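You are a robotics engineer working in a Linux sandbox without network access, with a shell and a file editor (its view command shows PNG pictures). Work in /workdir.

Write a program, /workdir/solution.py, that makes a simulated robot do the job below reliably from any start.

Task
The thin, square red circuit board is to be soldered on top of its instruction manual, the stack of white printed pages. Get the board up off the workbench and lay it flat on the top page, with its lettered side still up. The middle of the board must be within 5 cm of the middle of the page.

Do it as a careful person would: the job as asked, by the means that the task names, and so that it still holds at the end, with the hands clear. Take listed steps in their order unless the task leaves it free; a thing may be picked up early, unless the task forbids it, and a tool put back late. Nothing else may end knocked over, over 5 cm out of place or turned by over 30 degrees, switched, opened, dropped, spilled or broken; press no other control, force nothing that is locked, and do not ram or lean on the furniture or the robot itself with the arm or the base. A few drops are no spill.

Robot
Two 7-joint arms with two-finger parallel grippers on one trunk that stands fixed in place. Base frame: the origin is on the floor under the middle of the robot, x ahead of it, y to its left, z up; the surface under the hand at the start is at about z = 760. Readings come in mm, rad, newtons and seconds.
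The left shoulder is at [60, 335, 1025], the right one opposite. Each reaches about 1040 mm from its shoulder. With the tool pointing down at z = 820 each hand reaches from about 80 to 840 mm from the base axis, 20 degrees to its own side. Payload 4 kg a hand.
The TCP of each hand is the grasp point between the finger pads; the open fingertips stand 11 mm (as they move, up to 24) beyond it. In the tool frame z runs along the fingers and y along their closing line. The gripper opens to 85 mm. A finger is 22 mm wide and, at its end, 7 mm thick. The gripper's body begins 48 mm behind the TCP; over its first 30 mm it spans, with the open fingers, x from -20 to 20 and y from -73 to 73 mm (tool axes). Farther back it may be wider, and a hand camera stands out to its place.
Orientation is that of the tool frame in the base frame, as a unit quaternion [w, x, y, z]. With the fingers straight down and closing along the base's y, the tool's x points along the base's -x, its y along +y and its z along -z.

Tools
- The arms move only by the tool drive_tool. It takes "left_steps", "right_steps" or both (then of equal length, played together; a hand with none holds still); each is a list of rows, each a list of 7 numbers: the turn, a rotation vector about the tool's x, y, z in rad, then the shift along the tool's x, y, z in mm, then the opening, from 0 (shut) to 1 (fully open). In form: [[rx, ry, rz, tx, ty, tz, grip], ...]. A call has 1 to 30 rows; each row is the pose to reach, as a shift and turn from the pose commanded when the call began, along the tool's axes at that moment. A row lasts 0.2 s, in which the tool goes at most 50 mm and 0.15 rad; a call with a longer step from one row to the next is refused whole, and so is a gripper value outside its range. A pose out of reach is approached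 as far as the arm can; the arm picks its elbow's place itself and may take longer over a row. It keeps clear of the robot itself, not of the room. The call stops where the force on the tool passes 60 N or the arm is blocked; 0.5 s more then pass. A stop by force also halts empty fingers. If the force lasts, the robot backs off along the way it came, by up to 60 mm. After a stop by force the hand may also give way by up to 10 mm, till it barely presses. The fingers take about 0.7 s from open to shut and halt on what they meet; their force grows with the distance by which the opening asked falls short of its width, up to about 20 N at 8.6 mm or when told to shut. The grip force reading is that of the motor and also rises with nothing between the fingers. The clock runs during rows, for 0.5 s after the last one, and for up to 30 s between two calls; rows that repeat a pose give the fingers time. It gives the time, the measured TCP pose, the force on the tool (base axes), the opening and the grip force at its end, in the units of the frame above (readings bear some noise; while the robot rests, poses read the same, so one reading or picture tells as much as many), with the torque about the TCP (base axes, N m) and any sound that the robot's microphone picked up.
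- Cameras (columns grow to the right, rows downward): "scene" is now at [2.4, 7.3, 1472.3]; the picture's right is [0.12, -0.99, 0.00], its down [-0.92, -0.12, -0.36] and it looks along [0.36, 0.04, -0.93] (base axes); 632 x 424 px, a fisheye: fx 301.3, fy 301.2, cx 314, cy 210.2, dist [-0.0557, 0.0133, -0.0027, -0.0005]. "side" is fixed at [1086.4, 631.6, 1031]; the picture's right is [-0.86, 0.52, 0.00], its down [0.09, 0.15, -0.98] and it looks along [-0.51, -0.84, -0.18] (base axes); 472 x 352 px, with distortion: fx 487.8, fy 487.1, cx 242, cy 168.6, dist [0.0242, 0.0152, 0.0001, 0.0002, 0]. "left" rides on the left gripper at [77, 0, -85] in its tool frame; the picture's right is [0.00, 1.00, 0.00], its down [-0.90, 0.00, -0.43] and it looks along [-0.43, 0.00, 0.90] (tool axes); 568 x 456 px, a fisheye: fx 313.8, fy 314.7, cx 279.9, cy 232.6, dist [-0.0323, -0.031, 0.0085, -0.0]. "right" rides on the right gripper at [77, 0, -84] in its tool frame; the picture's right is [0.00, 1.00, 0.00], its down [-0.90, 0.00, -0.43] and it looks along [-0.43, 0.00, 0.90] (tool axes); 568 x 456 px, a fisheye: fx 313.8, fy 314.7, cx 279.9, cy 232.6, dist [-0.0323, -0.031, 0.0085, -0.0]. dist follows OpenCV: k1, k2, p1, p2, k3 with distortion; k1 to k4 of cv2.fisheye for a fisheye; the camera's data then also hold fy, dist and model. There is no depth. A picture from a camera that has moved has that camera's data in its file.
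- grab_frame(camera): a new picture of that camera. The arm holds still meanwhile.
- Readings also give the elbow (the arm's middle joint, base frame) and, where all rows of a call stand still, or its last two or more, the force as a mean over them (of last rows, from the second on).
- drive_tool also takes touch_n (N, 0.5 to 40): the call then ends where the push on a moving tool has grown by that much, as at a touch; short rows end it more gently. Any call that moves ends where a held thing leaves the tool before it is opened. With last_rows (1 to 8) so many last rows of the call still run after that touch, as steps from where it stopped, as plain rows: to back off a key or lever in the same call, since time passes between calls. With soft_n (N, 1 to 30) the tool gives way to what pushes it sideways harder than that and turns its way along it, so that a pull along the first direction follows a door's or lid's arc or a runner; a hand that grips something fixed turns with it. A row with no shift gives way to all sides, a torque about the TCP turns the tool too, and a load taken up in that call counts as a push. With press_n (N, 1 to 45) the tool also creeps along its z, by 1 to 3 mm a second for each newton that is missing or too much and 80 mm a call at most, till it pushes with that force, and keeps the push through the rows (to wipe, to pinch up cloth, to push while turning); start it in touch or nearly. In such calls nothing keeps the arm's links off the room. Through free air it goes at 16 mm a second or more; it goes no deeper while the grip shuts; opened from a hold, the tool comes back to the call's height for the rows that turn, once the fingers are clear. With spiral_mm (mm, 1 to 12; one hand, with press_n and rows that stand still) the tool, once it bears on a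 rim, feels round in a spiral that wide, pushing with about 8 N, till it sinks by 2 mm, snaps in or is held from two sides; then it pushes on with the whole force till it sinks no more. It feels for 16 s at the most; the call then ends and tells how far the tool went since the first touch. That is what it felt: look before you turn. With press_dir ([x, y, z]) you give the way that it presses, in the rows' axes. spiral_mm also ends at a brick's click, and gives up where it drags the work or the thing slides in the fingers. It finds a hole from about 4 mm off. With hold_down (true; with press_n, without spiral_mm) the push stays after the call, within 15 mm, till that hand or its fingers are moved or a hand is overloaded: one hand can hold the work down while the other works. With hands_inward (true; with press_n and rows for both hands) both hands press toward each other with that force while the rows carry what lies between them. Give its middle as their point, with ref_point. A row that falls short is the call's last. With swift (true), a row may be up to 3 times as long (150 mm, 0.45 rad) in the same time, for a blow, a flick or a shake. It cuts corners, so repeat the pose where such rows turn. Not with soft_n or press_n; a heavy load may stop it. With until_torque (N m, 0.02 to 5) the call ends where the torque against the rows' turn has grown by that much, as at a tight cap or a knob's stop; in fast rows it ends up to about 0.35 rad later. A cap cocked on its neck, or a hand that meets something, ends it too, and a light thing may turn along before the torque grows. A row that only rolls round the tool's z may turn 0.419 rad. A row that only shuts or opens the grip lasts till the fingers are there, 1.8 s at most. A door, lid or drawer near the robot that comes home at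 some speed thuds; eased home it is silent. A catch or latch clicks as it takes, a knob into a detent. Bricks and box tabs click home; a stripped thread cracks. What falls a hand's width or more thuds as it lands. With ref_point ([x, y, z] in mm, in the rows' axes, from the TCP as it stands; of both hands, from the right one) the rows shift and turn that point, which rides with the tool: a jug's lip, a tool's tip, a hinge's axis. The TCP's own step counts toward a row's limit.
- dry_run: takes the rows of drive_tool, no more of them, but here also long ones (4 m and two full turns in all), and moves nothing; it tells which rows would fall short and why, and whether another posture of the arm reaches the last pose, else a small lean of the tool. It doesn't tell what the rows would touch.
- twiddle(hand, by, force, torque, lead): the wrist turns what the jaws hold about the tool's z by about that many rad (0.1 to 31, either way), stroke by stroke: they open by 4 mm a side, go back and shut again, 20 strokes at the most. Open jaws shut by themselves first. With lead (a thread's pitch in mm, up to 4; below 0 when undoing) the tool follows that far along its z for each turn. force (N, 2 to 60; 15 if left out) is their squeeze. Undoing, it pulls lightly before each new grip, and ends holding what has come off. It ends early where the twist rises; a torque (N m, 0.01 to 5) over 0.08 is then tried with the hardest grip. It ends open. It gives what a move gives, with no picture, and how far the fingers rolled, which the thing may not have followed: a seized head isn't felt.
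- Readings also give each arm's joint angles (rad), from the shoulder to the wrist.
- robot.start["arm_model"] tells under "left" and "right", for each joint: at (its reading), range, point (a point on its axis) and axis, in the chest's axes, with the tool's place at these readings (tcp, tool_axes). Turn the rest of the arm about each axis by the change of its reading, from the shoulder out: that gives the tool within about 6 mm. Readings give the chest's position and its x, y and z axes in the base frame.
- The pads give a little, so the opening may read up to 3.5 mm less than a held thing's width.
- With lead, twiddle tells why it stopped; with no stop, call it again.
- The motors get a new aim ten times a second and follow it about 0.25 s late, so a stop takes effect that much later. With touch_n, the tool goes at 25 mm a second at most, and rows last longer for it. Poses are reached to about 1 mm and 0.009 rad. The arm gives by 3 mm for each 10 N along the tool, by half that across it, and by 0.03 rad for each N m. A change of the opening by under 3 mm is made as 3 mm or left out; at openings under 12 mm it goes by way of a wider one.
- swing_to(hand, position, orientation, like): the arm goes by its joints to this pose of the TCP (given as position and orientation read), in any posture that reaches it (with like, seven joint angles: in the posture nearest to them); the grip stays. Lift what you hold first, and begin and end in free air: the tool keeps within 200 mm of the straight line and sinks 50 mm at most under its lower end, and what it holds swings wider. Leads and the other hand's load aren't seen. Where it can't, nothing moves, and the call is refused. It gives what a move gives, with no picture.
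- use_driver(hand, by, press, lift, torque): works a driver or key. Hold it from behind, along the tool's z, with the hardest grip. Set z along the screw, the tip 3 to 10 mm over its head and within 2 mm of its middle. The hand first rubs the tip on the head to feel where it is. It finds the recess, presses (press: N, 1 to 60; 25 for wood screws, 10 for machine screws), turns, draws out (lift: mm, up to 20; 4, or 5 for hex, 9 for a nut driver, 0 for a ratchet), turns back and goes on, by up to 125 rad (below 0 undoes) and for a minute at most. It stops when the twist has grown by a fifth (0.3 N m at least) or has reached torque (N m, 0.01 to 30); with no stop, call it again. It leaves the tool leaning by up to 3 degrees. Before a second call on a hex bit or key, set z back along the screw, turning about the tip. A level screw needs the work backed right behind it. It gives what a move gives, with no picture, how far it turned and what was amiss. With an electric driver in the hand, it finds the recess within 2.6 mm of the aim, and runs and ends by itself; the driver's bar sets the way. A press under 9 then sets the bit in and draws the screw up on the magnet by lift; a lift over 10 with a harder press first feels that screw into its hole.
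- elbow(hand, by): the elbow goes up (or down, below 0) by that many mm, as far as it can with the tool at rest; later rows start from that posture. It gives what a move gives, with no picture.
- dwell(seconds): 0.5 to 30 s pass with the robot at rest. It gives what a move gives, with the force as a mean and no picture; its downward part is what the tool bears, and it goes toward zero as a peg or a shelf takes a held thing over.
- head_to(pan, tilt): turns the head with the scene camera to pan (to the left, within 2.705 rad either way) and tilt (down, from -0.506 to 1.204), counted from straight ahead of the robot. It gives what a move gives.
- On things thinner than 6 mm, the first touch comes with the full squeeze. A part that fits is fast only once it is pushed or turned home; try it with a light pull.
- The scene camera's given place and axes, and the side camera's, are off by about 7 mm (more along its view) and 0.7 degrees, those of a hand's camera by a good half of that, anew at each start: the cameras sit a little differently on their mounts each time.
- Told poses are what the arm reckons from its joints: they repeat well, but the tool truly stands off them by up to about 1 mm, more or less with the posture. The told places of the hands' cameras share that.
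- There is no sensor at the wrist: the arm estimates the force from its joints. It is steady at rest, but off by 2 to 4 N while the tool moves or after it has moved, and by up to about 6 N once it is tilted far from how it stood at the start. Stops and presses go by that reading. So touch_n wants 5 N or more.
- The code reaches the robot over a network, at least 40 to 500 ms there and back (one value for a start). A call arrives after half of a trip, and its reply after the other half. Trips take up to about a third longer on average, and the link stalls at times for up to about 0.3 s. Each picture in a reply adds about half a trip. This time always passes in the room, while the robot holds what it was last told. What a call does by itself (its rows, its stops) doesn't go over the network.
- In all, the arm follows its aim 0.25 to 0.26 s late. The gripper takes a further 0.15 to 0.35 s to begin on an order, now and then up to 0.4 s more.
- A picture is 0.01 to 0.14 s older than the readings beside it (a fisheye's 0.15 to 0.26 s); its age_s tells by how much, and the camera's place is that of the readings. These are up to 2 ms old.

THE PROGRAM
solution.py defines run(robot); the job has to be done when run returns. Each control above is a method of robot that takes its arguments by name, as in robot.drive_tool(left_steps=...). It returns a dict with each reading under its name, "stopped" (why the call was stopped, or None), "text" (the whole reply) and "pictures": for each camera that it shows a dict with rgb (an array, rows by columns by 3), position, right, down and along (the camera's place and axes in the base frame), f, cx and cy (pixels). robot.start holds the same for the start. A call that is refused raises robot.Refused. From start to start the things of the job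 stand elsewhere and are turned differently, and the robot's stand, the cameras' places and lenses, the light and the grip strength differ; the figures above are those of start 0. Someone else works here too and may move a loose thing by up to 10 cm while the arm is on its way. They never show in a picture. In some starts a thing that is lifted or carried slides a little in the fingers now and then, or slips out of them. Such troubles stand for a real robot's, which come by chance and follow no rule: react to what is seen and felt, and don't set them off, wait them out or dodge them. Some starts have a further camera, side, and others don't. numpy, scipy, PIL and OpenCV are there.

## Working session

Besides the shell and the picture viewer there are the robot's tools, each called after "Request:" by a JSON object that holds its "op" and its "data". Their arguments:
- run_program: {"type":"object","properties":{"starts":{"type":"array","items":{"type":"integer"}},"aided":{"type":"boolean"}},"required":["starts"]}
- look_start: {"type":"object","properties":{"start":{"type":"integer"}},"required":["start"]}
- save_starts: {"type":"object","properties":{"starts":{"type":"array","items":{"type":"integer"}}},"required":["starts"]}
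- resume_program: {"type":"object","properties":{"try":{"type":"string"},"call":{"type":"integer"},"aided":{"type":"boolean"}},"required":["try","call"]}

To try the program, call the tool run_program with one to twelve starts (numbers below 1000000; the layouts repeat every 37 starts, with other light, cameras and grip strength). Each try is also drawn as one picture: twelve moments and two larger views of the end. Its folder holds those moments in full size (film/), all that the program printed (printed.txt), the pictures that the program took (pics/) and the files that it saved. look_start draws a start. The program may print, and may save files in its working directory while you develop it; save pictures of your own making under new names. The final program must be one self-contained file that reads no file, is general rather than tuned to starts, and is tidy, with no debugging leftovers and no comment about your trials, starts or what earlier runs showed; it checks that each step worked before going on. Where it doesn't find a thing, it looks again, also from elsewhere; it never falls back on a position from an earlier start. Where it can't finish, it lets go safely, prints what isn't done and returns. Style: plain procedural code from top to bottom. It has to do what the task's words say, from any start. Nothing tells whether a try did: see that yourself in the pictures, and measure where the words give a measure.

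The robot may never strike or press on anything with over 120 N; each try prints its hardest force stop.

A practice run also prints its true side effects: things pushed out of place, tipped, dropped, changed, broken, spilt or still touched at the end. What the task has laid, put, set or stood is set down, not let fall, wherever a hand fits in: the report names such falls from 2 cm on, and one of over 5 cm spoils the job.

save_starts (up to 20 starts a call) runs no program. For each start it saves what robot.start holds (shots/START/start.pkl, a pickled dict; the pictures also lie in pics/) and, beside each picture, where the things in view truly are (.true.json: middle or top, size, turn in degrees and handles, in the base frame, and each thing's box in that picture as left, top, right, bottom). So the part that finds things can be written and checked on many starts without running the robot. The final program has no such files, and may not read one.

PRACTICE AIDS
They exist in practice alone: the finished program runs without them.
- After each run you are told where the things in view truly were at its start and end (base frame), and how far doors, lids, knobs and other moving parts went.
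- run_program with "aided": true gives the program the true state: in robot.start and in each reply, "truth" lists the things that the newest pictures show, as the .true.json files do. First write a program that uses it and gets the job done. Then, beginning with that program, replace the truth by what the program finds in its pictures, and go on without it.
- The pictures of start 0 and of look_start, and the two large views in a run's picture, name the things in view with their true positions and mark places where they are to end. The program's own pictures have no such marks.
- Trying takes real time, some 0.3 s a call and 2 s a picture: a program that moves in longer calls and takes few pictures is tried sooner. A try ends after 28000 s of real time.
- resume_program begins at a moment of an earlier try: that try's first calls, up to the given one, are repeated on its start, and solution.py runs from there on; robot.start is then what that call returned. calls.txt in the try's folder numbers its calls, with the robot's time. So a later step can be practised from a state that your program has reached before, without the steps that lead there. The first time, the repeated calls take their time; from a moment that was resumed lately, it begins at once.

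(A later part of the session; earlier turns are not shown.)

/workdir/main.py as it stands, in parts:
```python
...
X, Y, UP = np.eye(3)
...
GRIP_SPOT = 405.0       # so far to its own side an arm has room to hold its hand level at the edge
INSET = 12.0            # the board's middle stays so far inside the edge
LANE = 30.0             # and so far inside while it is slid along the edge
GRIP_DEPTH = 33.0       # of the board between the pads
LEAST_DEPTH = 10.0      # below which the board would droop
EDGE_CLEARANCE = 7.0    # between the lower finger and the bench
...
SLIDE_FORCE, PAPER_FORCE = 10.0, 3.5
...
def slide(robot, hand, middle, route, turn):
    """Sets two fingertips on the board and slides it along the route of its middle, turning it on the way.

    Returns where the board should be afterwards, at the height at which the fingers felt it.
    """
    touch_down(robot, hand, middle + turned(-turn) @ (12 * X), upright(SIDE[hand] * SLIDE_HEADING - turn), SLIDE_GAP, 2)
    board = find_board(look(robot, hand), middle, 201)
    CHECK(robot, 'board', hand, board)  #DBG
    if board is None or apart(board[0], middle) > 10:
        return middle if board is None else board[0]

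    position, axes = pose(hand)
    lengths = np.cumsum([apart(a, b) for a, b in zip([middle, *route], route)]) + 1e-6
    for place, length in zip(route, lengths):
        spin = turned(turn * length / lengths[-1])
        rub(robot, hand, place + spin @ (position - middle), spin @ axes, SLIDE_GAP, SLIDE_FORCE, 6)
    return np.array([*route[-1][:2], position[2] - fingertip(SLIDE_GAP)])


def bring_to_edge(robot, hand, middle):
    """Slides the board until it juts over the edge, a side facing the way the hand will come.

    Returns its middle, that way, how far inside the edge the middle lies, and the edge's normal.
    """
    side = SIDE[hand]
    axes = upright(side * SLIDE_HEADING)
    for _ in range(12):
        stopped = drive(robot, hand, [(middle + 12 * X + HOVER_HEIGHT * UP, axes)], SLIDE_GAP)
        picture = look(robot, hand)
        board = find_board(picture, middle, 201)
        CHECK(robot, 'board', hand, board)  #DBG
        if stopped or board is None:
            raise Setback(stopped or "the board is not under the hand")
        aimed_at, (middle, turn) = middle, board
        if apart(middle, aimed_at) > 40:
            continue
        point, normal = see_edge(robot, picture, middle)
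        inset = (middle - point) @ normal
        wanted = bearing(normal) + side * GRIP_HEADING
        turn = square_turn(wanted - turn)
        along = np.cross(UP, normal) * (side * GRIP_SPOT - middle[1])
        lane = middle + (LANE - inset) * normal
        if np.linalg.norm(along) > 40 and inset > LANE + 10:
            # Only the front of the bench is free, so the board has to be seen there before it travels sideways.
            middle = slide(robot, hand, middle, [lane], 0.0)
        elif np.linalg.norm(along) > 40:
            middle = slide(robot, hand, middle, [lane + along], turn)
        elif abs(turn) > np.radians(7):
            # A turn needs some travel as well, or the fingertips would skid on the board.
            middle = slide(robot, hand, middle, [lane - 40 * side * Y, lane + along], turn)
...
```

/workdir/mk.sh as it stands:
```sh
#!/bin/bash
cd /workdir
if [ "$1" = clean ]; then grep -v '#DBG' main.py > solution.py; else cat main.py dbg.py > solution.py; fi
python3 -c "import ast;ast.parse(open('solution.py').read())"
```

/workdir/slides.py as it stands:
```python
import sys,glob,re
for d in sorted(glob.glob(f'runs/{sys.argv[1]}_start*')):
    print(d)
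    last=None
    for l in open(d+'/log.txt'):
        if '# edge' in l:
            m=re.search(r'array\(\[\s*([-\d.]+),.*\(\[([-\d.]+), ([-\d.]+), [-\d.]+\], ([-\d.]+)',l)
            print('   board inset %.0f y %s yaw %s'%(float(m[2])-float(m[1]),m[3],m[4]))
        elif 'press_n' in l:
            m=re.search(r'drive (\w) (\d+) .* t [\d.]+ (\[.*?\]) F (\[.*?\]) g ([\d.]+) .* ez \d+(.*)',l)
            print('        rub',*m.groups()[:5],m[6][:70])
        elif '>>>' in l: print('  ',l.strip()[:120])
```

Request:
{"op": "run_program", "data": {"starts": [1029,26,1034,1028], "aided": true}}

```text
start 1029: the program ran to its end; ended at 146 s after 95 calls; force stops 0; side effects: none; picture: runs/029_start1029/film.png
truly, at the start (base frame, mm): heater board middle [512.0, 41.0, 761.0], turned 177.0 degrees; stack of printed pages middle [845.0, -59.0, 762.0], turned -178.0 degrees; tweezer leg middle [548.0, 383.0, 765.0], turned to -0.0 degrees (shut 0.0, open 4.0); tweezers middle [552.0, 392.0, 765.0], turned -90.0 degrees; three-pin header middle [739.0, 125.0, 766.0], turned 31.0 degrees; black parts tray middle [750.0, 150.0, 768.0], turned -90.0 degrees; black test lead middle [730.0, 308.0, 766.0]; piece of solder wire middle [755.0, -195.0, 760.0], turned -2.0 degrees; brass wool tip cleaner middle [735.0, -395.0, 781.0], turned -90.0 degrees; red test lead middle [749.0, 316.0, 768.0]; iron rest middle [790.0, -315.0, 793.0], turned -90.0 degrees; solder wick reel middle [733.0, -506.0, 764.0], turned -80.0 degrees; black test probe middle [865.0, 250.0, 766.0], turned 180.0 degrees; solder reel middle [821.0, -241.0, 774.0], turned -168.0 degrees; red test probe middle [865.0, 285.0, 766.0], turned 180.0 degrees
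truly, at the end (base frame, mm): heater board middle [846.0, -61.0, 766.0], turned -144.0 degrees; stack of printed pages middle [845.0, -59.0, 762.0], turned -178.0 degrees; three-pin header middle [739.0, 125.0, 766.0], turned 31.0 degrees; black parts tray middle [750.0, 150.0, 768.0], turned -90.0 degrees; black test lead middle [730.0, 308.0, 766.0]; red test lead middle [749.0, 316.0, 768.0]; black test probe middle [865.0, 250.0, 766.0], turned 180.0 degrees; red test probe middle [865.0, 285.0, 766.0], turned 180.0 degrees; instruction page middle [843.0, -63.0, 765.0], its own corners [[976.0, 53.0, 765.0], [697.0, 37.0, 765.0], [710.0, -179.0, 765.0], [989.0, -163.0, 765.0]], 100% lying open; near crocodile clip middle [962.0, 73.0, 844.0], turned to -0.0 degrees (shut -70.0, open 70.0); instruction page middle [850.0, -64.0, 765.0], its own corners [[984.0, 50.0, 765.0], [705.0, 37.0, 765.0], [716.0, -179.0, 765.0], [995.0, -165.0, 765.0]], 100% lying open; piece of solder wire middle [755.0, -195.0, 760.0], turned -2.0 degrees; near arm link middle [967.0, 85.0, 822.0], turned to -0.0 degrees (shut -60.0, open 60.0); solder reel middle [821.0, -241.0, 774.0], turned -168.0 degrees; iron rest middle [790.0, -315.0, 793.0], turned -90.0 degrees; tweezers middle [552.0, 392.0, 765.0], turned -90.0 degrees
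truly, parts that move: tweezer leg turns from 0 (shut) to 4 (open) degrees: -0 at the start, -0 to -0 on the way, -0 at the end; multimeter dial turns from 0 (shut) to 135 (open) degrees: 0 at the start, 0 to 0 on the way, 0 at the end; near crocodile clip turns from -70 (shut) to 70 (open) degrees: -0 at the start, -0 to -0 on the way, -0 at the end; near arm link turns from -60 (shut) to 60 (open) degrees: -0 at the start, -0 to -0 on the way, -0 at the end; cross bar turns from -90 (shut) to 90 (open) degrees: 0 at the start, 0 to 0 on the way, 0 at the end; magnifier arm turns from -50 (shut) to 50 (open) degrees: -0 at the start, -0 to -0 on the way, -0 at the end
The board lies on the middle of the top page.

start 26: the program ran to its end; ended at 305 s after 176 calls; force stops 0; side effects: none; picture: runs/029_start26/film.png
truly, at the start (base frame, mm): heater board middle [461.0, -189.0, 761.0], turned -77.0 degrees; stack of printed pages middle [745.0, -10.0, 762.0], turned -178.0 degrees; three-pin header middle [639.0, 175.0, 766.0], turned 31.0 degrees; black parts tray middle [650.0, 200.0, 768.0], turned -90.0 degrees; two-pin header middle [636.0, 223.0, 766.0], turned -43.0 degrees; three-pin header middle [661.0, 197.0, 766.0], turned -6.0 degrees; brass wool tip cleaner middle [635.0, -345.0, 781.0], turned -90.0 degrees; two-pin header middle [661.0, 226.0, 766.0], turned -80.0 degrees; solder wick reel middle [633.0, -456.0, 764.0], turned -80.0 degrees; flux jar lid middle [650.0, -570.0, 792.0], turned -90.0 degrees; iron rest middle [690.0, -265.0, 793.0], turned -90.0 degrees; instruction page middle [742.0, -11.0, 765.0], its own corners [[877.0, 102.0, 765.0], [598.0, 91.0, 765.0], [607.0, -125.0, 765.0], [886.0,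 -114.0, 765.0]], 100% lying open; instruction page middle [749.0, -13.0, 765.0], its own corners [[885.0, 100.0, 765.0], [605.0, 90.0, 765.0], [613.0, -125.0, 765.0], [892.0, -116.0, 765.0]], 100% lying open; flux jar middle [650.0, -570.0, 777.0], turned -90.0 degrees; black test lead middle [630.0, 358.0, 766.0]; hot plate switch middle [626.0, -640.0, 812.0], slid to 0.0 (shut 0.0, open 12.0)
truly, at the end (base frame, mm): heater board middle [739.0, -13.0, 766.0], turned -35.0 degrees; stack of printed pages middle [745.0, -10.0, 762.0], turned -178.0 degrees; piece of solder wire middle [655.0, -145.0, 760.0], turned -2.0 degrees; iron rest middle [690.0, -265.0, 793.0], turned -90.0 degrees; brass wool tip cleaner middle [635.0, -345.0, 781.0], turned -90.0 degrees; solder reel middle [721.0, -191.0, 774.0], turned -168.0 degrees; instruction page middle [742.0, -11.0, 765.0], its own corners [[878.0, 101.0, 765.0], [598.0, 92.0, 765.0], [606.0, -124.0, 765.0], [885.0, -114.0, 765.0]], 100% lying open; instruction page middle [748.0, -12.0, 765.0], its own corners [[884.0, 100.0, 765.0], [605.0, 91.0, 765.0], [611.0, -124.0, 765.0], [891.0, -116.0, 765.0]], 100% lying open; solder wick reel middle [633.0, -456.0, 764.0], turned -80.0 degrees; three-pin header middle [639.0, 175.0, 766.0], turned 31.0 degrees; black parts tray middle [650.0, 200.0, 768.0], turned -90.0 degrees; three-pin header middle [661.0, 197.0, 766.0], turned -6.0 degrees; two-pin header middle [636.0, 223.0, 766.0], turned -43.0 degrees; soldering iron middle [870.0, -234.0, 771.0], turned -90.0 degrees; near clip jaw middle [866.0, 119.0, 855.0], turned to -0.0 degrees (shut 0.0, open 22.0); near crocodile clip middle [862.0, 123.0, 844.0], turned to -0.0 degrees (shut -70.0, open 70.0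)
truly, parts that move: hot plate switch slides from 0 (shut) to 12 (open) mm: 0 at the start, 0 to 0 on the way, 0 at the end; tweezer leg turns from 0 (shut) to 4 (open) degrees: -0 at the start, -0 to -0 on the way, -0 at the end; multimeter dial turns from 0 (shut) to 135 (open) degrees: 0 at the start, 0 to 0 on the way, 0 at the end; near clip jaw turns from 0 (shut) to 22 (open) degrees: -0 at the start, -0 to -0 on the way, -0 at the end; near crocodile clip turns from -70 (shut) to 70 (open) degrees: -0 at the start, -0 to -0 on the way, -0 at the end; near arm link turns from -60 (shut) to 60 (open) degrees: -0 at the start, -0 to -0 on the way, -0 at the end; cross bar turns from -90 (shut) to 90 (open) degrees: 0 at the start, 0 to 0 on the way, 0 at the end
Setback: the board has slipped out of the fingers
The board lies on the middle of the top page.

start 1034: the program ran to its end; ended at 143 s after 86 calls; force stops 0; side effects: none; picture: runs/029_start1034/film.png
truly, at the start (base frame, mm): heater board middle [522.0, 182.0, 761.0], turned -82.0 degrees; stack of printed pages middle [845.0, -60.0, 762.0], turned -178.0 degrees; tweezers middle [552.0, 392.0, 765.0], turned -90.0 degrees; tweezer leg middle [548.0, 382.0, 765.0], turned to -0.0 degrees (shut 0.0, open 4.0); black test lead middle [730.0, 308.0, 766.0]; red test lead middle [749.0, 316.0, 768.0]; black parts tray middle [750.0, 150.0, 768.0], turned -90.0 degrees; three-pin header middle [739.0, 125.0, 766.0], turned 31.0 degrees; three-pin header middle [761.0, 147.0, 766.0], turned -6.0 degrees; piece of solder wire middle [755.0, -195.0, 760.0], turned -2.0 degrees; black test probe middle [865.0, 250.0, 766.0], turned 180.0 degrees; red test probe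 middle [865.0, 285.0, 766.0], turned 180.0 degrees; multimeter dial middle [872.0, 380.0, 798.0], turned to 0.0 degrees (shut 0.0, open 135.0); multimeter middle [880.0, 380.0, 782.0], turned -90.0 degrees; iron rest middle [790.0, -315.0, 793.0], turned -90.0 degrees; brass wool tip cleaner middle [735.0, -395.0, 781.0], turned -90.0 degrees
truly, at the end (base frame, mm): heater board middle [849.0, -67.0, 766.0], turned -53.0 degrees; stack of printed pages middle [845.0, -60.0, 762.0], turned -178.0 degrees; black parts tray middle [750.0, 150.0, 768.0], turned -90.0 degrees; black test lead middle [730.0, 308.0, 766.0]; red test lead middle [749.0, 316.0, 768.0]; black test probe middle [865.0, 250.0, 766.0], turned 180.0 degrees; red test probe middle [865.0, 285.0, 766.0], turned 180.0 degrees; instruction page middle [844.0, -64.0, 765.0], its own corners [[978.0, 51.0, 765.0], [699.0, 37.0, 765.0], [710.0, -179.0, 765.0], [989.0, -165.0, 765.0]], 100% lying open; near crocodile clip middle [962.0, 73.0, 844.0], turned to -0.0 degrees (shut -70.0, open 70.0); near clip jaw middle [966.0, 69.0, 855.0], turned to -0.0 degrees (shut 0.0, open 22.0); instruction page middle [851.0, -65.0, 765.0], its own corners [[986.0, 49.0, 765.0], [707.0, 36.0, 765.0], [716.0, -179.0, 765.0], [995.0, -167.0, 765.0]], 100% lying open; piece of solder wire middle [755.0, -195.0, 760.0], turned -2.0 degrees; near arm link middle [967.0, 85.0, 822.0], turned to -0.0 degrees (shut -60.0, open 60.0); solder reel middle [821.0, -241.0, 774.0], turned -168.0 degrees; tweezers middle [552.0, 392.0, 765.0], turned -90.0 degrees; tweezer leg middle [548.0, 382.0, 765.0], turned to -0.0 degrees (shut 0.0, open 4.0)
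truly, parts that move: tweezer leg turns from 0 (shut) to 4 (open) degrees: -0 at the start, -0 to -0 on the way, -0 at the end; multimeter dial turns from 0 (shut) to 135 (open) degrees: 0 at the start, 0 to 0 on the way, 0 at the end; near clip jaw turns from 0 (shut) to 22 (open) degrees: -0 at the start, -0 to -0 on the way, -0 at the end; near crocodile clip turns from -70 (shut) to 70 (open) degrees: -0 at the start, -0 to -0 on the way, -0 at the end; near arm link turns from -60 (shut) to 60 (open) degrees: -0 at the start, -0 to -0 on the way, -0 at the end; cross bar turns from -90 (shut) to 90 (open) degrees: 0 at the start, 0 to 0 on the way, 0 at the end; magnifier arm turns from -50 (shut) to 50 (open) degrees: -0 at the start, -0 to -0 on the way, -0 at the end
The board lies on the middle of the top page.

start 1028: the program ran to its end; ended at 138 s after 87 calls; force stops 0; side effects: none; picture: runs/029_start1028/film.png
truly, at the start (base frame, mm): heater board middle [435.0, 8.0, 761.0], turned 115.0 degrees; stack of printed pages middle [714.0, -44.0, 762.0], turned -177.0 degrees; black test lead middle [680.0, 308.0, 766.0]; red test lead middle [699.0, 316.0, 768.0]; tweezers middle [502.0, 392.0, 765.0], turned -90.0 degrees; tweezer leg middle [498.0, 382.0, 765.0], turned to -0.0 degrees (shut 0.0, open 4.0); black parts tray middle [700.0, 150.0, 768.0], turned -90.0 degrees; black test probe middle [815.0, 250.0, 766.0], turned 180.0 degrees; red test probe middle [815.0, 285.0, 766.0], turned 180.0 degrees; multimeter dial middle [822.0, 380.0, 798.0], turned to 0.0 degrees (shut 0.0, open 135.0); multimeter middle [830.0, 380.0, 782.0], turned -90.0 degrees; brass wool tip cleaner middle [685.0, -395.0, 781.0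], turned -90.0 degrees; piece of solder wire middle [705.0, -195.0, 760.0], turned -2.0 degrees; nine-volt battery middle [845.0, 470.0, 784.0], turned -75.0 degrees; instruction page middle [711.0, -45.0, 765.0], its own corners [[846.0, 69.0, 765.0], [566.0, 55.0, 765.0], [577.0, -160.0, 765.0], [856.0, -146.0, 765.0]], 100% lying open; instruction page middle [718.0, -47.0, 765.0], its own corners [[853.0, 67.0, 765.0], [574.0, 55.0, 765.0], [583.0, -161.0, 765.0], [862.0, -149.0, 765.0]], 100% lying open
truly, at the end (base frame, mm): heater board middle [715.0, -47.0, 766.0], turned 145.0 degrees; stack of printed pages middle [714.0, -44.0, 762.0], turned -177.0 degrees; piece of solder wire middle [705.0, -195.0, 760.0], turned -2.0 degrees; iron rest middle [740.0, -315.0, 793.0], turned -90.0 degrees; brass wool tip cleaner middle [685.0, -395.0, 781.0], turned -90.0 degrees; solder reel middle [771.0, -241.0, 774.0], turned -168.0 degrees; instruction page middle [712.0, -45.0, 765.0], its own corners [[847.0, 69.0, 765.0], [568.0, 57.0, 765.0], [577.0, -159.0, 765.0], [856.0, -147.0, 765.0]], 100% lying open; instruction page middle [719.0, -46.0, 765.0], its own corners [[854.0, 67.0, 765.0], [575.0, 56.0, 765.0], [583.0, -160.0, 765.0], [862.0, -149.0, 765.0]], 100% lying open; three-pin header middle [689.0, 125.0, 766.0], turned 31.0 degrees; solder wick reel middle [683.0, -506.0, 764.0], turned -80.0 degrees; black parts tray middle [700.0, 150.0, 768.0], turned -90.0 degrees; three-pin header middle [711.0, 147.0, 766.0], turned -6.0 degrees; soldering iron middle [920.0, -284.0, 771.0], turned -90.0 degrees; near crocodile clip middle [912.0, 73.0, 844.0], turned to -0.0 degrees (shut -70.0, open 70.0); black test lead middle [680.0, 308.0, 766.0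]; red test lead middle [699.0, 316.0, 768.0]
truly, parts that move: tweezer leg turns from 0 (shut) to 4 (open) degrees: -0 at the start, -0 to -0 on the way, -0 at the end; multimeter dial turns from 0 (shut) to 135 (open) degrees: 0 at the start, 0 to 0 on the way, 0 at the end; hot plate switch slides from 0 (shut) to 12 (open) mm: 0 at the start, 0 to 0 on the way, 0 at the end; near crocodile clip turns from -70 (shut) to 70 (open) degrees: -0 at the start, -0 to -0 on the way, -0 at the end
The board lies on the middle of the top page.
```

```bash
cd /workdir && python3 slides.py 029
```

```text
runs/029_start1028
   board inset 57 y 8.0 yaw 115.0
        rub r 11 [422.3, 10.3, 783.2] [0.1, -0.2, 8.9] 44.9   
   board inset 36 y 11.0 yaw 116.0
        rub r 29 [422.3, -141.2, 781.5] [-0.6, 2.1, 9.8] 52.4   
        rub r 29 [422.1, -141.4, 783.0] [-0.5, 1.0, -0.5] 50.4  stopped in row 1 (right hand): the held thing left the tool; the comm
        rub r 29 [422.3, -289.1, 782.7] [0.0, 5.4, 10.6] 47.1   
        rub r 24 [418.8, -371.8, 782.8] [0.1, 1.1, 0.2] 50.4  stopped in row 20 (right hand): the held thing left the tool; the com
        rub r 12 [418.4, -403.0, 782.0] [-2.5, 4.2, 8.5] 50.8   
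   board inset 50 y -373.0 yaw 145.0
        rub r 13 [404.1, -371.5, 782.1] [1.4, 0.7, 9.2] 50.8   
   board inset 21 y -369.0 yaw 145.0
        rub r 7 [402.1, -365.8, 782.5] [2.1, 0.5, 6.9] 49.9   
   board inset 17 y -367.0 yaw 145.0
   >>> The board lies on the middle of the top page.
runs/029_start1029
   board inset 77 y 41.0 yaw 177.0
        rub l 14 [481.6, 38.8, 782.1] [5.9, 1.2, 11.4] 48.5   
   board inset 38 y 33.0 yaw 176.0
        rub l 9 [479.8, 34.2, 782.7] [2.7, 1.0, 9.2] 46.1   
   board inset 32 y 29.0 yaw 176.0
        rub l 29 [481.0, 170.0, 782.0] [1.8, -4.1, 10.4] 47.6   
        rub l 29 [476.5, 320.9, 782.6] [1.8, -3.9, 8.1] 46.8   
        rub l 18 [476.4, 404.7, 782.6] [0.6, -4.0, 8.7] 46.8   
   board inset 471 y 385.0 yaw -147.0
        rub l 12 [461.1, 387.5, 780.3] [1.5, -0.4, 9.1] 57.1   
   board inset 13 y 382.0 yaw -145.0
        rub l 7 [459.2, 383.1, 780.6] [1.2, 0.6, 9.5] 56.8   
   board inset 9 y 381.0 yaw -145.0
   >>> The board lies on the middle of the top page.
runs/029_start1034
   board inset 87 y 182.0 yaw -82.0
   board inset 58 y 90.0 yaw -84.0
        rub l 12 [479.1, 88.3, 782.1] [4.4, 1.0, 9.1] 49.6   
   board inset 38 y 83.0 yaw -84.0
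        rub l 29 [481.7, 224.3, 781.9] [0.8, -3.9, 11.3] 49.9   
        rub l 29 [476.5, 375.5, 782.2] [-0.4, -3.5, 9.6] 49.3   
        rub l 12 [475.2, 404.9, 782.2] [-0.7, -4.2, 10.3] 49.3   
   board inset 32 y 401.0 yaw -55.0
        rub l 11 [460.4, 401.5, 782.0] [3.1, -0.7, 9.5] 49.6   
   board inset 15 y 401.0 yaw -55.0
   >>> The board lies on the middle of the top page.
runs/029_start26
   board inset 137 y -189.0 yaw -77.0
   board inset 86 y -124.0 yaw -64.0
        rub r 14 [368.5, -123.9, 782.7] [0.1, 2.0, 14.7] 47.1   
   board inset 39 y -120.0 yaw -63.0
        rub r 29 [370.3, -273.1, 782.5] [-0.6, 5.0, 7.4] 48.0   
        rub r 26 [367.7, -405.5, 782.3] [-1.0, 5.9, 11.5] 48.0   
   board inset 38 y -395.0 yaw -36.0
        rub r 11 [351.1, -394.7, 781.8] [0.8, 1.3, 10.5] 50.8   
   board inset 20 y -394.0 yaw -36.0
   >>> Setback: the board has slipped out of the fingers
        rub l 4 [747.6, -8.8, 791.9] [-2.6, 0.6, 4.0] 20.1   
        rub r 23 [409.2, -84.3, 787.4] [-0.7, 2.5, 1.1] 20.1   
   board inset 116 y -74.0 yaw -36.0
        rub r 18 [369.6, -73.9, 781.5] [-2.4, 1.6, 10.0] 52.1   
   board inset 45 y -61.0 yaw -36.0
        rub r 8 [369.2, -61.6, 781.9] [0.4, 0.1, 8.1] 50.8   
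   board inset 37 y -59.0 yaw -35.0
        rub r 29 [370.8, -206.2, 782.3] [-0.6, 7.0, 9.6] 48.4   
        rub r 29 [367.5, -358.0, 781.4] [-1.2, 4.0, 6.8] 51.1   
        rub r 14 [368.1, -403.0, 781.7] [-0.9, 5.1, 8.7] 51.5   
   board inset 53 y -374.0 yaw -36.0
        rub r 13 [351.2, -372.9, 782.4] [-1.1, 2.0, 15.3] 48.7   
   board inset 23 y -370.0 yaw -35.0
        rub r 7 [349.4, -369.4, 782.1] [-0.9, 0.6, 8.0] 50.8   
   board inset 20 y -367.0 yaw -35.0
   >>> The board lies on the middle of the top page.
```

```bash
cd /workdir && grep '# edge' runs/029_start1029/log.txt | sed -n 4p | cut -c1-170; python3 - <<'E'
s=open('main.py').read()
s=s.replace('''        along = np.cross(UP, normal) * (side * GRIP_SPOT - middle[1])
''','''        along = np.cross(UP, normal) * np.clip(side * GRIP_SPOT - middle[1], -SLIDE_LENGTH, SLIDE_LENGTH)
''')
s=s.replace('''LANE = 30.0             # and so far inside while it is slid along the edge
''','''LANE = 30.0             # and so far inside while it is slid along the edge
SLIDE_LENGTH = 195.0    # so far at a time, since it drifts under the fingertips
''')
s=s.replace("SLIDE_GAP, SLIDE_FORCE, 6)","SLIDE_GAP, SLIDE_FORCE, 8)")
s=s.replace("for _ in range(12):","for _ in range(15):",1)
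open('main.py','w').write(s)
t=open('slides.py').read().replace(r"array\(\[\s*([-\d.]+),",r"array\(\[\s*([-\d.e+]+),")
open('slides.py','w').write(t)
E
diff main_v9.py main.py | head -30; ./mk.sh
```

```text
   # edge  (array([435. , 386.7, 760. ]), array([1., 0., 0.])) {'edge': 0.32} ([472.0, 385.0, 761.0], -147.0, 0, [760.0, 762.0])
24c24,25
< LANE = 35.0             # and so far inside while it is slid along the edge
---
> LANE = 30.0             # and so far inside while it is slid along the edge
> SLIDE_LENGTH = 195.0    # so far at a time, since it drifts under the fingertips
424c425
<         rub(robot, hand, place + spin @ (position - middle), spin @ axes, SLIDE_GAP, SLIDE_FORCE, 12)
---
>         rub(robot, hand, place + spin @ (position - middle), spin @ axes, SLIDE_GAP, SLIDE_FORCE, 8)
435c436
<     for _ in range(10):
---
>     for _ in range(15):
449,458c450,459
<         along = np.cross(UP, normal) * (side * GRIP_SPOT - middle[1])
<         if np.linalg.norm(along) > 40 or abs(turn) > np.radians(7):
<             lane = middle + (LANE - inset) * normal
<             route = [lane + along]
<             if np.linalg.norm(along) < 40:
<                 # A turn needs some travel as well, or the fingertips would skid on the board.
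<                 route.insert(0, lane - 40 * side * Y)
<             elif inset > 70:
<                 route.insert(0, lane)
<             middle = slide(robot, hand, middle, route, turn)
---
>         along = np.cross(UP, normal) * np.clip(side * GRIP_SPOT - middle[1], -SLIDE_LENGTH, SLIDE_LENGTH)
>         lane = middle + (LANE - inset) * normal
>         if np.linalg.norm(along) > 40 and inset > LANE + 10:
>             # Only the front of the bench is free, so the board has to be seen there before it travels sideways.
>             middle = slide(robot, hand, middle, [lane], 0.0)
```

Request:
{"op": "run_program", "data": {"starts": [1029,30,31,35], "aided": true}}

```text
start 1029: the program ran to its end; ended at 200 s after 135 calls; force stops 0; side effects: none; picture: runs/030_start1029/film.png
truly, at the start (base frame, mm): heater board middle [512.0, 41.0, 761.0], turned 177.0 degrees; stack of printed pages middle [845.0, -59.0, 762.0], turned -178.0 degrees; tweezer leg middle [548.0, 383.0, 765.0], turned to -0.0 degrees (shut 0.0, open 4.0); tweezers middle [552.0, 392.0, 765.0], turned -90.0 degrees; three-pin header middle [739.0, 125.0, 766.0], turned 31.0 degrees; black parts tray middle [750.0, 150.0, 768.0], turned -90.0 degrees; black test lead middle [730.0, 308.0, 766.0]; piece of solder wire middle [755.0, -195.0, 760.0], turned -2.0 degrees; brass wool tip cleaner middle [735.0, -395.0, 781.0], turned -90.0 degrees; red test lead middle [749.0, 316.0, 768.0]; iron rest middle [790.0, -315.0, 793.0], turned -90.0 degrees; solder wick reel middle [733.0, -506.0, 764.0], turned -80.0 degrees; black test probe middle [865.0, 250.0, 766.0], turned 180.0 degrees; solder reel middle [821.0, -241.0, 774.0], turned -168.0 degrees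; red test probe middle [865.0, 285.0, 766.0], turned 180.0 degrees
truly, at the end (base frame, mm): heater board middle [846.0, -61.0, 766.0], turned -149.0 degrees; stack of printed pages middle [845.0, -59.0, 762.0], turned -178.0 degrees; black parts tray middle [750.0, 150.0, 768.0], turned -90.0 degrees; black test lead middle [730.0, 308.0, 766.0]; red test lead middle [749.0, 316.0, 768.0]; black test probe middle [865.0, 250.0, 766.0], turned 180.0 degrees; red test probe middle [865.0, 285.0, 766.0], turned 180.0 degrees; instruction page middle [843.0, -61.0, 765.0], its own corners [[978.0, 52.0, 765.0], [699.0, 41.0, 765.0], [708.0, -175.0, 765.0], [987.0, -164.0, 765.0]], 100% lying open; near crocodile clip middle [962.0, 73.0, 844.0], turned to -0.0 degrees (shut -70.0, open 70.0); instruction page middle [850.0, -63.0, 765.0], its own corners [[986.0, 50.0, 765.0], [706.0, 41.0, 765.0], [713.0, -175.0, 765.0], [993.0, -166.0, 765.0]], 100% lying open; piece of solder wire middle [755.0, -195.0, 760.0], turned -2.0 degrees; near arm link middle [967.0, 85.0, 822.0], turned to -0.0 degrees (shut -60.0, open 60.0); solder reel middle [821.0, -241.0, 774.0], turned -168.0 degrees; tweezers middle [552.0, 392.0, 765.0], turned -90.0 degrees; tweezer leg middle [548.0, 383.0, 765.0], turned to -0.0 degrees (shut 0.0, open 4.0); iron rest middle [790.0, -315.0, 793.0], turned -90.0 degrees
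truly, parts that move: tweezer leg turns from 0 (shut) to 4 (open) degrees: -0 at the start, -0 to -0 on the way, -0 at the end; multimeter dial turns from 0 (shut) to 135 (open) degrees: 0 at the start, 0 to 0 on the way, 0 at the end; near crocodile clip turns from -70 (shut) to 70 (open) degrees: -0 at the start, -0 to -0 on the way, -0 at the end; near arm link turns from -60 (shut) to 60 (open) degrees: -0 at the start, -0 to -0 on the way, -0 at the end; cross bar turns from -90 (shut) to 90 (open) degrees: 0 at the start, 0 to 0 on the way, 0 at the end; magnifier arm turns from -50 (shut) to 50 (open) degrees: -0 at the start, -0 to -0 on the way, -0 at the end
The board lies on the middle of the top page.

start 30: the program ran to its end; ended at 129 s after 86 calls; force stops 0; side effects: none; picture: runs/030_start30/film.png
truly, at the start (base frame, mm): heater board middle [512.0, 41.0, 761.0], turned 177.0 degrees; stack of printed pages middle [845.0, -60.0, 762.0], turned -178.0 degrees; tweezer leg middle [548.0, 382.0, 765.0], turned to -0.0 degrees (shut 0.0, open 4.0); tweezers middle [552.0, 392.0, 765.0], turned -90.0 degrees; black test lead middle [730.0, 308.0, 766.0]; red test lead middle [749.0, 316.0, 768.0]; black parts tray middle [750.0, 150.0, 768.0], turned -90.0 degrees; three-pin header middle [739.0, 125.0, 766.0], turned 31.0 degrees; three-pin header middle [761.0, 147.0, 766.0], turned -6.0 degrees; two-pin header middle [764.0, 125.0, 766.0], turned -90.0 degrees; black test probe middle [865.0, 250.0, 766.0], turned 180.0 degrees; red test probe middle [865.0, 285.0, 766.0], turned 180.0 degrees; multimeter dial middle [872.0, 380.0, 798.0], turned to 0.0 degrees (shut 0.0, open 135.0); multimeter middle [880.0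, 380.0, 782.0], turned -90.0 degrees; piece of solder wire middle [755.0, -195.0, 760.0], turned -2.0 degrees
truly, at the end (base frame, mm): heater board middle [838.0, -67.0, 766.0], turned -154.0 degrees; stack of printed pages middle [845.0, -60.0, 762.0], turned -178.0 degrees; three-pin header middle [739.0, 125.0, 766.0], turned 31.0 degrees; black parts tray middle [750.0, 150.0, 768.0], turned -90.0 degrees; two-pin header middle [764.0, 125.0, 766.0], turned -90.0 degrees; three-pin header middle [761.0, 147.0, 766.0], turned -6.0 degrees; black test lead middle [730.0, 308.0, 766.0]; red test lead middle [749.0, 316.0, 768.0]; black test probe middle [865.0, 250.0, 766.0], turned 180.0 degrees; red test probe middle [865.0, 285.0, 766.0], turned 180.0 degrees; near crocodile clip middle [962.0, 73.0, 844.0], turned to -0.0 degrees (shut -70.0, open 70.0); instruction page middle [842.0, -62.0, 765.0], its own corners [[977.0, 52.0, 765.0], [698.0, 39.0, 765.0], [708.0, -176.0, 765.0], [987.0, -163.0, 765.0]], 100% lying open; near clip jaw middle [966.0, 69.0, 855.0], turned to -0.0 degrees (shut 0.0, open 22.0); instruction page middle [849.0, -63.0, 765.0], its own corners [[984.0, 50.0, 765.0], [705.0, 39.0, 765.0], [714.0, -177.0, 765.0], [993.0, -165.0, 765.0]], 100% lying open; near arm link middle [967.0, 85.0, 822.0], turned to -0.0 degrees (shut -60.0, open 60.0); piece of solder wire middle [755.0, -195.0, 760.0], turned -2.0 degrees
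truly, parts that move: tweezer leg turns from 0 (shut) to 4 (open) degrees: -0 at the start, -0 to -0 on the way, -0 at the end; multimeter dial turns from 0 (shut) to 135 (open) degrees: 0 at the start, 0 to 0 on the way, 0 at the end; near clip jaw turns from 0 (shut) to 22 (open) degrees: -0 at the start, -0 to -0 on the way, -0 at the end; near crocodile clip turns from -70 (shut) to 70 (open) degrees: -0 at the start, -0 to -0 on the way, -0 at the end; near arm link turns from -60 (shut) to 60 (open) degrees: -0 at the start, -0 to -0 on the way, -0 at the end; cross bar turns from -90 (shut) to 90 (open) degrees: 0 at the start, 0 to 0 on the way, 0 at the end
The board lies on the middle of the top page.

start 31: the program ran to its end; ended at 148 s after 101 calls; force stops 0; side effects: none; picture: runs/030_start31/film.png
truly, at the start (base frame, mm): heater board middle [396.0, 65.0, 761.0], turned -85.0 degrees; stack of printed pages middle [745.0, -10.0, 762.0], turned -178.0 degrees; brass wool tip cleaner middle [635.0, -345.0, 781.0], turned -90.0 degrees; iron rest middle [690.0, -265.0, 793.0], turned -90.0 degrees; piece of solder wire middle [655.0, -145.0, 760.0], turned -2.0 degrees; solder wick reel middle [633.0, -456.0, 764.0], turned -80.0 degrees; solder reel middle [721.0, -191.0, 774.0], turned -168.0 degrees; two-pin header middle [636.0, 223.0, 766.0], turned -43.0 degrees; three-pin header middle [639.0, 175.0, 766.0], turned 31.0 degrees; black parts tray middle [650.0, 200.0, 768.0], turned -90.0 degrees; two-pin header middle [661.0, 226.0, 766.0], turned -80.0 degrees; three-pin header middle [661.0, 197.0, 766.0], turned -6.0 degrees; black test lead middle [630.0, 358.0, 766.0]; tweezers middle [452.0, 442.0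, 765.0], turned -90.0 degrees; tweezer leg middle [448.0, 432.0, 765.0], turned to -0.0 degrees (shut 0.0, open 4.0); red test lead middle [649.0, 366.0, 768.0]
truly, at the end (base frame, mm): heater board middle [750.0, -10.0, 766.0], turned -53.0 degrees; stack of printed pages middle [745.0, -10.0, 762.0], turned -178.0 degrees; three-pin header middle [639.0, 175.0, 766.0], turned 31.0 degrees; black parts tray middle [650.0, 200.0, 768.0], turned -90.0 degrees; two-pin header middle [636.0, 223.0, 766.0], turned -43.0 degrees; three-pin header middle [661.0, 197.0, 766.0], turned -6.0 degrees; black test lead middle [630.0, 358.0, 766.0]; red test lead middle [649.0, 366.0, 768.0]; black test probe middle [765.0, 300.0, 766.0], turned 180.0 degrees; red test probe middle [765.0, 335.0, 766.0], turned 180.0 degrees; instruction page middle [743.0, -12.0, 765.0], its own corners [[878.0, 101.0, 765.0], [599.0, 90.0, 765.0], [608.0, -126.0, 765.0], [887.0, -114.0, 765.0]], 100% lying open; near crocodile clip middle [862.0, 123.0, 844.0], turned to -0.0 degrees (shut -70.0, open 70.0); near clip jaw middle [866.0, 119.0, 855.0], turned to -0.0 degrees (shut 0.0, open 22.0); instruction page middle [749.0, -13.0, 765.0], its own corners [[885.0, 99.0, 765.0], [606.0, 90.0, 765.0], [613.0, -126.0, 765.0], [893.0, -117.0, 765.0]], 100% lying open; piece of solder wire middle [655.0, -145.0, 760.0], turned -2.0 degrees; near arm link middle [867.0, 135.0, 822.0], turned to -0.0 degrees (shut -60.0, open 60.0)
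truly, parts that move: tweezer leg turns from 0 (shut) to 4 (open) degrees: -0 at the start, -0 to -0 on the way, -0 at the end; hot plate switch slides from 0 (shut) to 12 (open) mm: 0 at the start, 0 to 0 on the way, 0 at the end; near clip jaw turns from 0 (shut) to 22 (open) degrees: -0 at the start, -0 to -0 on the way, -0 at the end; near crocodile clip turns from -70 (shut) to 70 (open) degrees: -0 at the start, -0 to -0 on the way, -0 at the end; near arm link turns from -60 (shut) to 60 (open) degrees: -0 at the start, -0 to -0 on the way, -0 at the end; cross bar turns from -90 (shut) to 90 (open) degrees: 0 at the start, 0 to 0 on the way, 0 at the end
The board lies on the middle of the top page.

start 35: the program ran to its end; ended at 159 s after 102 calls; force stops 0; side effects: none; picture: runs/030_start35/film.png
truly, at the start (base frame, mm): heater board middle [522.0, 182.0, 761.0], turned -82.0 degrees; stack of printed pages middle [845.0, -60.0, 762.0], turned -178.0 degrees; tweezer leg middle [548.0, 382.0, 765.0], turned to -0.0 degrees (shut 0.0, open 4.0); tweezers middle [552.0, 392.0, 765.0], turned -90.0 degrees; black test lead middle [730.0, 308.0, 766.0]; black parts tray middle [750.0, 150.0, 768.0], turned -90.0 degrees; red test lead middle [749.0, 316.0, 768.0]; piece of solder wire middle [755.0, -195.0, 760.0], turned -2.0 degrees; brass wool tip cleaner middle [735.0, -395.0, 781.0], turned -90.0 degrees; iron rest middle [790.0, -315.0, 793.0], turned -90.0 degrees; black test probe middle [865.0, 250.0, 766.0], turned 180.0 degrees; red test probe middle [865.0, 285.0, 766.0], turned 180.0 degrees; solder reel middle [821.0, -241.0, 774.0], turned -168.0 degrees
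truly, at the end (base frame, mm): heater board middle [849.0, -64.0, 766.0], turned -56.0 degrees; stack of printed pages middle [845.0, -60.0, 762.0], turned -178.0 degrees; black parts tray middle [750.0, 150.0, 768.0], turned -90.0 degrees; black test lead middle [730.0, 308.0, 766.0]; red test lead middle [749.0, 316.0, 768.0]; black test probe middle [865.0, 250.0, 766.0], turned 180.0 degrees; red test probe middle [865.0, 285.0, 766.0], turned 180.0 degrees; instruction page middle [843.0, -62.0, 765.0], its own corners [[978.0, 52.0, 765.0], [699.0, 40.0, 765.0], [707.0, -175.0, 765.0], [987.0, -164.0, 765.0]], 100% lying open; near crocodile clip middle [962.0, 73.0, 844.0], turned to -0.0 degrees (shut -70.0, open 70.0); near clip jaw middle [966.0, 69.0, 855.0], turned to -0.0 degrees (shut 0.0, open 22.0); instruction page middle [849.0, -63.0, 765.0], its own corners [[985.0, 50.0, 765.0], [706.0, 40.0, 765.0], [713.0, -176.0, 765.0], [993.0, -166.0, 765.0]], 100% lying open; piece of solder wire middle [755.0, -195.0, 760.0], turned -2.0 degrees; near arm link middle [967.0, 85.0, 822.0], turned to -0.0 degrees (shut -60.0, open 60.0); solder reel middle [821.0, -241.0, 774.0], turned -168.0 degrees; tweezers middle [552.0, 392.0, 765.0], turned -90.0 degrees; tweezer leg middle [548.0, 382.0, 765.0], turned to -0.0 degrees (shut 0.0, open 4.0)
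truly, parts that move: tweezer leg turns from 0 (shut) to 4 (open) degrees: -0 at the start, -0 to -0 on the way, -0 at the end; multimeter dial turns from 0 (shut) to 135 (open) degrees: 0 at the start, 0 to 0 on the way, 0 at the end; near clip jaw turns from 0 (shut) to 22 (open) degrees: -0 at the start, -0 to -0 on the way, -0 at the end; near crocodile clip turns from -70 (shut) to 70 (open) degrees: -0 at the start, -0 to -0 on the way, -0 at the end; near arm link turns from -60 (shut) to 60 (open) degrees: -0 at the start, -0 to -0 on the way, -0 at the end; cross bar turns from -90 (shut) to 90 (open) degrees: 0 at the start, 0 to 0 on the way, 0 at the end; magnifier arm turns from -50 (shut) to 50 (open) degrees: -0 at the start, -0 to -0 on the way, -0 at the end
The board lies on the middle of the top page.
```

```bash
cd /workdir && python3 slides.py 030
```

```text
runs/030_start1029
   board inset 76 y 41.0 yaw 177.0
   board inset 167 y 16.0 yaw 178.0
        rub l 22 [482.8, 18.7, 782.0] [1.1, 1.0, 13.9] 49.1   
   board inset 40 y 6.0 yaw 178.0
        rub l 9 [479.1, 6.6, 781.8] [4.6, 0.3, 7.6] 50.8   
   board inset 27 y 5.0 yaw 178.0
        rub l 29 [478.1, 198.4, 780.8] [0.8, -2.3, 11.0] 51.2   
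        rub l 6 [477.1, 199.8, 781.3] [2.1, -1.6, 8.7] 51.2   
   board inset 43 y 171.0 yaw -149.0
        rub l 10 [478.8, 172.3, 781.5] [0.9, 0.0, 10.4] 54.1   
   board inset 30 y 168.0 yaw -149.0
        rub l 29 [479.5, 363.3, 782.4] [0.9, -3.7, 10.6] 47.9   
   board inset 37 y 345.0 yaw -146.0
        rub l 9 [478.7, 346.7, 782.5] [1.9, 0.8, 11.4] 47.9   
   board inset 31 y 342.0 yaw -145.0
        rub l 15 [478.2, 404.8, 782.0] [-2.1, -0.8, 13.9] 49.6   
   board inset 38 y 383.0 yaw -145.0
        rub l 12 [463.2, 384.7, 782.9] [3.8, 0.2, 11.6] 45.2   
   board inset 448 y 378.0 yaw -145.0
        rub l 7 [461.0, 378.6, 782.9] [2.7, 0.0, 9.1] 45.6   
   board inset 444 y 376.0 yaw -145.0
   >>> The board lies on the middle of the top page.
runs/030_start30
   board inset 81 y 41.0 yaw 177.0
        rub l 14 [476.5, 40.1, 782.2] [1.7, 0.5, 9.8] 46.8   
   board inset 36 y 40.0 yaw 177.0
        rub l 29 [472.9, 228.7, 782.3] [-1.1, -2.5, 9.5] 46.8   
        rub l 7 [471.4, 234.2, 782.5] [-2.2, -2.6, 9.1] 46.8   
   board inset 33 y 234.0 yaw -146.0
        rub l 26 [472.7, 403.4, 781.9] [-0.4, -2.7, 9.4] 50.7   
   board inset 37 y 397.0 yaw -145.0
        rub l 11 [455.9, 397.8, 782.0] [1.0, 0.7, 10.6] 50.4   
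   board inset 16 y 397.0 yaw -145.0
   >>> The board lies on the middle of the top page.
runs/030_start31
   board inset 62 y 65.0 yaw -85.0
        rub l 12 [378.3, 66.3, 781.7] [1.2, 1.5, 9.1] 50.9   
   board inset 33 y 64.0 yaw -85.0
        rub l 29 [376.0, 258.8, 782.5] [-1.1, -2.6, 8.1] 46.4   
        rub l 6 [375.4, 260.8, 782.5] [-1.2, -3.1, 10.2] 46.8   
   board inset 363 y 254.0 yaw -55.0
   board inset 404 y 182.0 yaw -66.0
        rub l 13 [381.1, 182.7, 782.8] [3.1, -2.2, 8.1] 46.8   
   board inset 33 y 179.0 yaw -66.0
        rub l 29 [375.8, 374.7, 782.7] [0.6, -6.0, 9.9] 46.8   
   board inset 30 y 372.0 yaw -55.0
        rub l 10 [360.0, 373.0, 782.2] [2.6, -1.2, 10.0] 50.9   
   board inset 13 y 371.0 yaw -55.0
   >>> The board lies on the middle of the top page.
runs/030_start35
   board inset 89 y 182.0 yaw -82.0
        rub l 15 [479.4, 185.6, 781.7] [2.3, -0.9, 9.2] 50.8   
   board inset 38 y 177.0 yaw -82.0
        rub l 29 [475.8, 374.0, 782.4] [0.5, -2.3, 9.8] 48.3   
        rub l 6 [474.1, 378.3, 781.8] [0.6, -2.1, 10.1] 52.1   
   board inset 39 y 360.0 yaw -56.0
        rub l 12 [456.8, 366.7, 783.5] [-1.7, 0.9, 12.8] 41.2   
   board inset 17 y 357.0 yaw -55.0
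        rub l 13 [473.7, 404.9, 782.5] [-1.0, -0.1, 12.1] 47.7   
   board inset 32 y 394.0 yaw -54.0
        rub l 10 [457.6, 400.6, 781.8] [1.0, -0.2, 10.7] 51.2   
   board inset 16 y 391.0 yaw -54.0
        rub l 7 [458.1, 396.1, 782.1] [2.5, 0.0, 8.4] 50.8   
   board inset 13 y 391.0 yaw -54.0
   >>> The board lies on the middle of the top page.
```

```bash
cd /workdir && cp main.py main_v10.py && ./mk.sh clean && cp solution.py clean_v10.py && md5sum solution.py && grep -c DBG solution.py; awk 'length>120{print FNR": "length}' solution.py; sed -n '/^def bring_to_edge/,/^def check_unmoved/p' solution.py
```

```text
1916c10abe6e6848a70423c5a5924393  solution.py
0
def bring_to_edge(robot, hand, middle):
    """Slides the board until it juts over the edge, a side facing the way the hand will come.

    Returns its middle, that way, how far inside the edge the middle lies, and the edge's normal.
    """
    side = SIDE[hand]
    axes = upright(side * SLIDE_HEADING)
    for _ in range(15):
        stopped = drive(robot, hand, [(middle + 12 * X + HOVER_HEIGHT * UP, axes)], SLIDE_GAP)
        picture = look(robot, hand)
        board = find_board(picture, middle, 201)
        if stopped or board is None:
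            raise Setback(stopped or "the board is not under the hand")
        aimed_at, (middle, turn) = middle, board
        if apart(middle, aimed_at) > 40:
            continue
        point, normal = see_edge(robot, picture, middle)
        inset = (middle - point) @ normal
        wanted = bearing(normal) + side * GRIP_HEADING
        turn = square_turn(wanted - turn)
        along = np.cross(UP, normal) * np.clip(side * GRIP_SPOT - middle[1], -SLIDE_LENGTH, SLIDE_LENGTH)
        lane = middle + (LANE - inset) * normal
        if np.linalg.norm(along) > 40 and inset > LANE + 10:
            # Only the front of the bench is free, so the board has to be seen there before it travels sideways.
            middle = slide(robot, hand, middle, [lane], 0.0)
        elif np.linalg.norm(along) > 40:
            middle = slide(robot, hand, middle, [lane + along], turn)
        elif abs(turn) > np.radians(7):
            # A turn needs some travel as well, or the fingertips would skid on the board.
            middle = slide(robot, hand, middle, [lane - 40 * side * Y, lane + along], turn)
        elif not INSET - 3 < inset < INSET + 5:
            middle = slide(robot, hand, middle, [middle + (INSET - inset) * normal], turn)
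        else:
            # A second look, a quarter turn on, cancels the error of the camera's mount.
            spin = turned(side * np.pi / 2)
            move(robot, hand, [(pose(hand)[0], spin @ axes)], SLIDE_GAP)
            second = find_board(look(robot, hand), middle, 201)
            if second is not None and apart(second[0], middle) < 25:
                error = np.linalg.solve(spin[:2, :2] - np.eye(2), (second[0] - middle)[:2])
                return middle - [*error, 0], wanted - turn, inset, normal
        rise(robot, hand, SLIDE_GAP)
    raise Setback("the board did not come to lie over the edge")


def check_unmoved(robot, seen):
```

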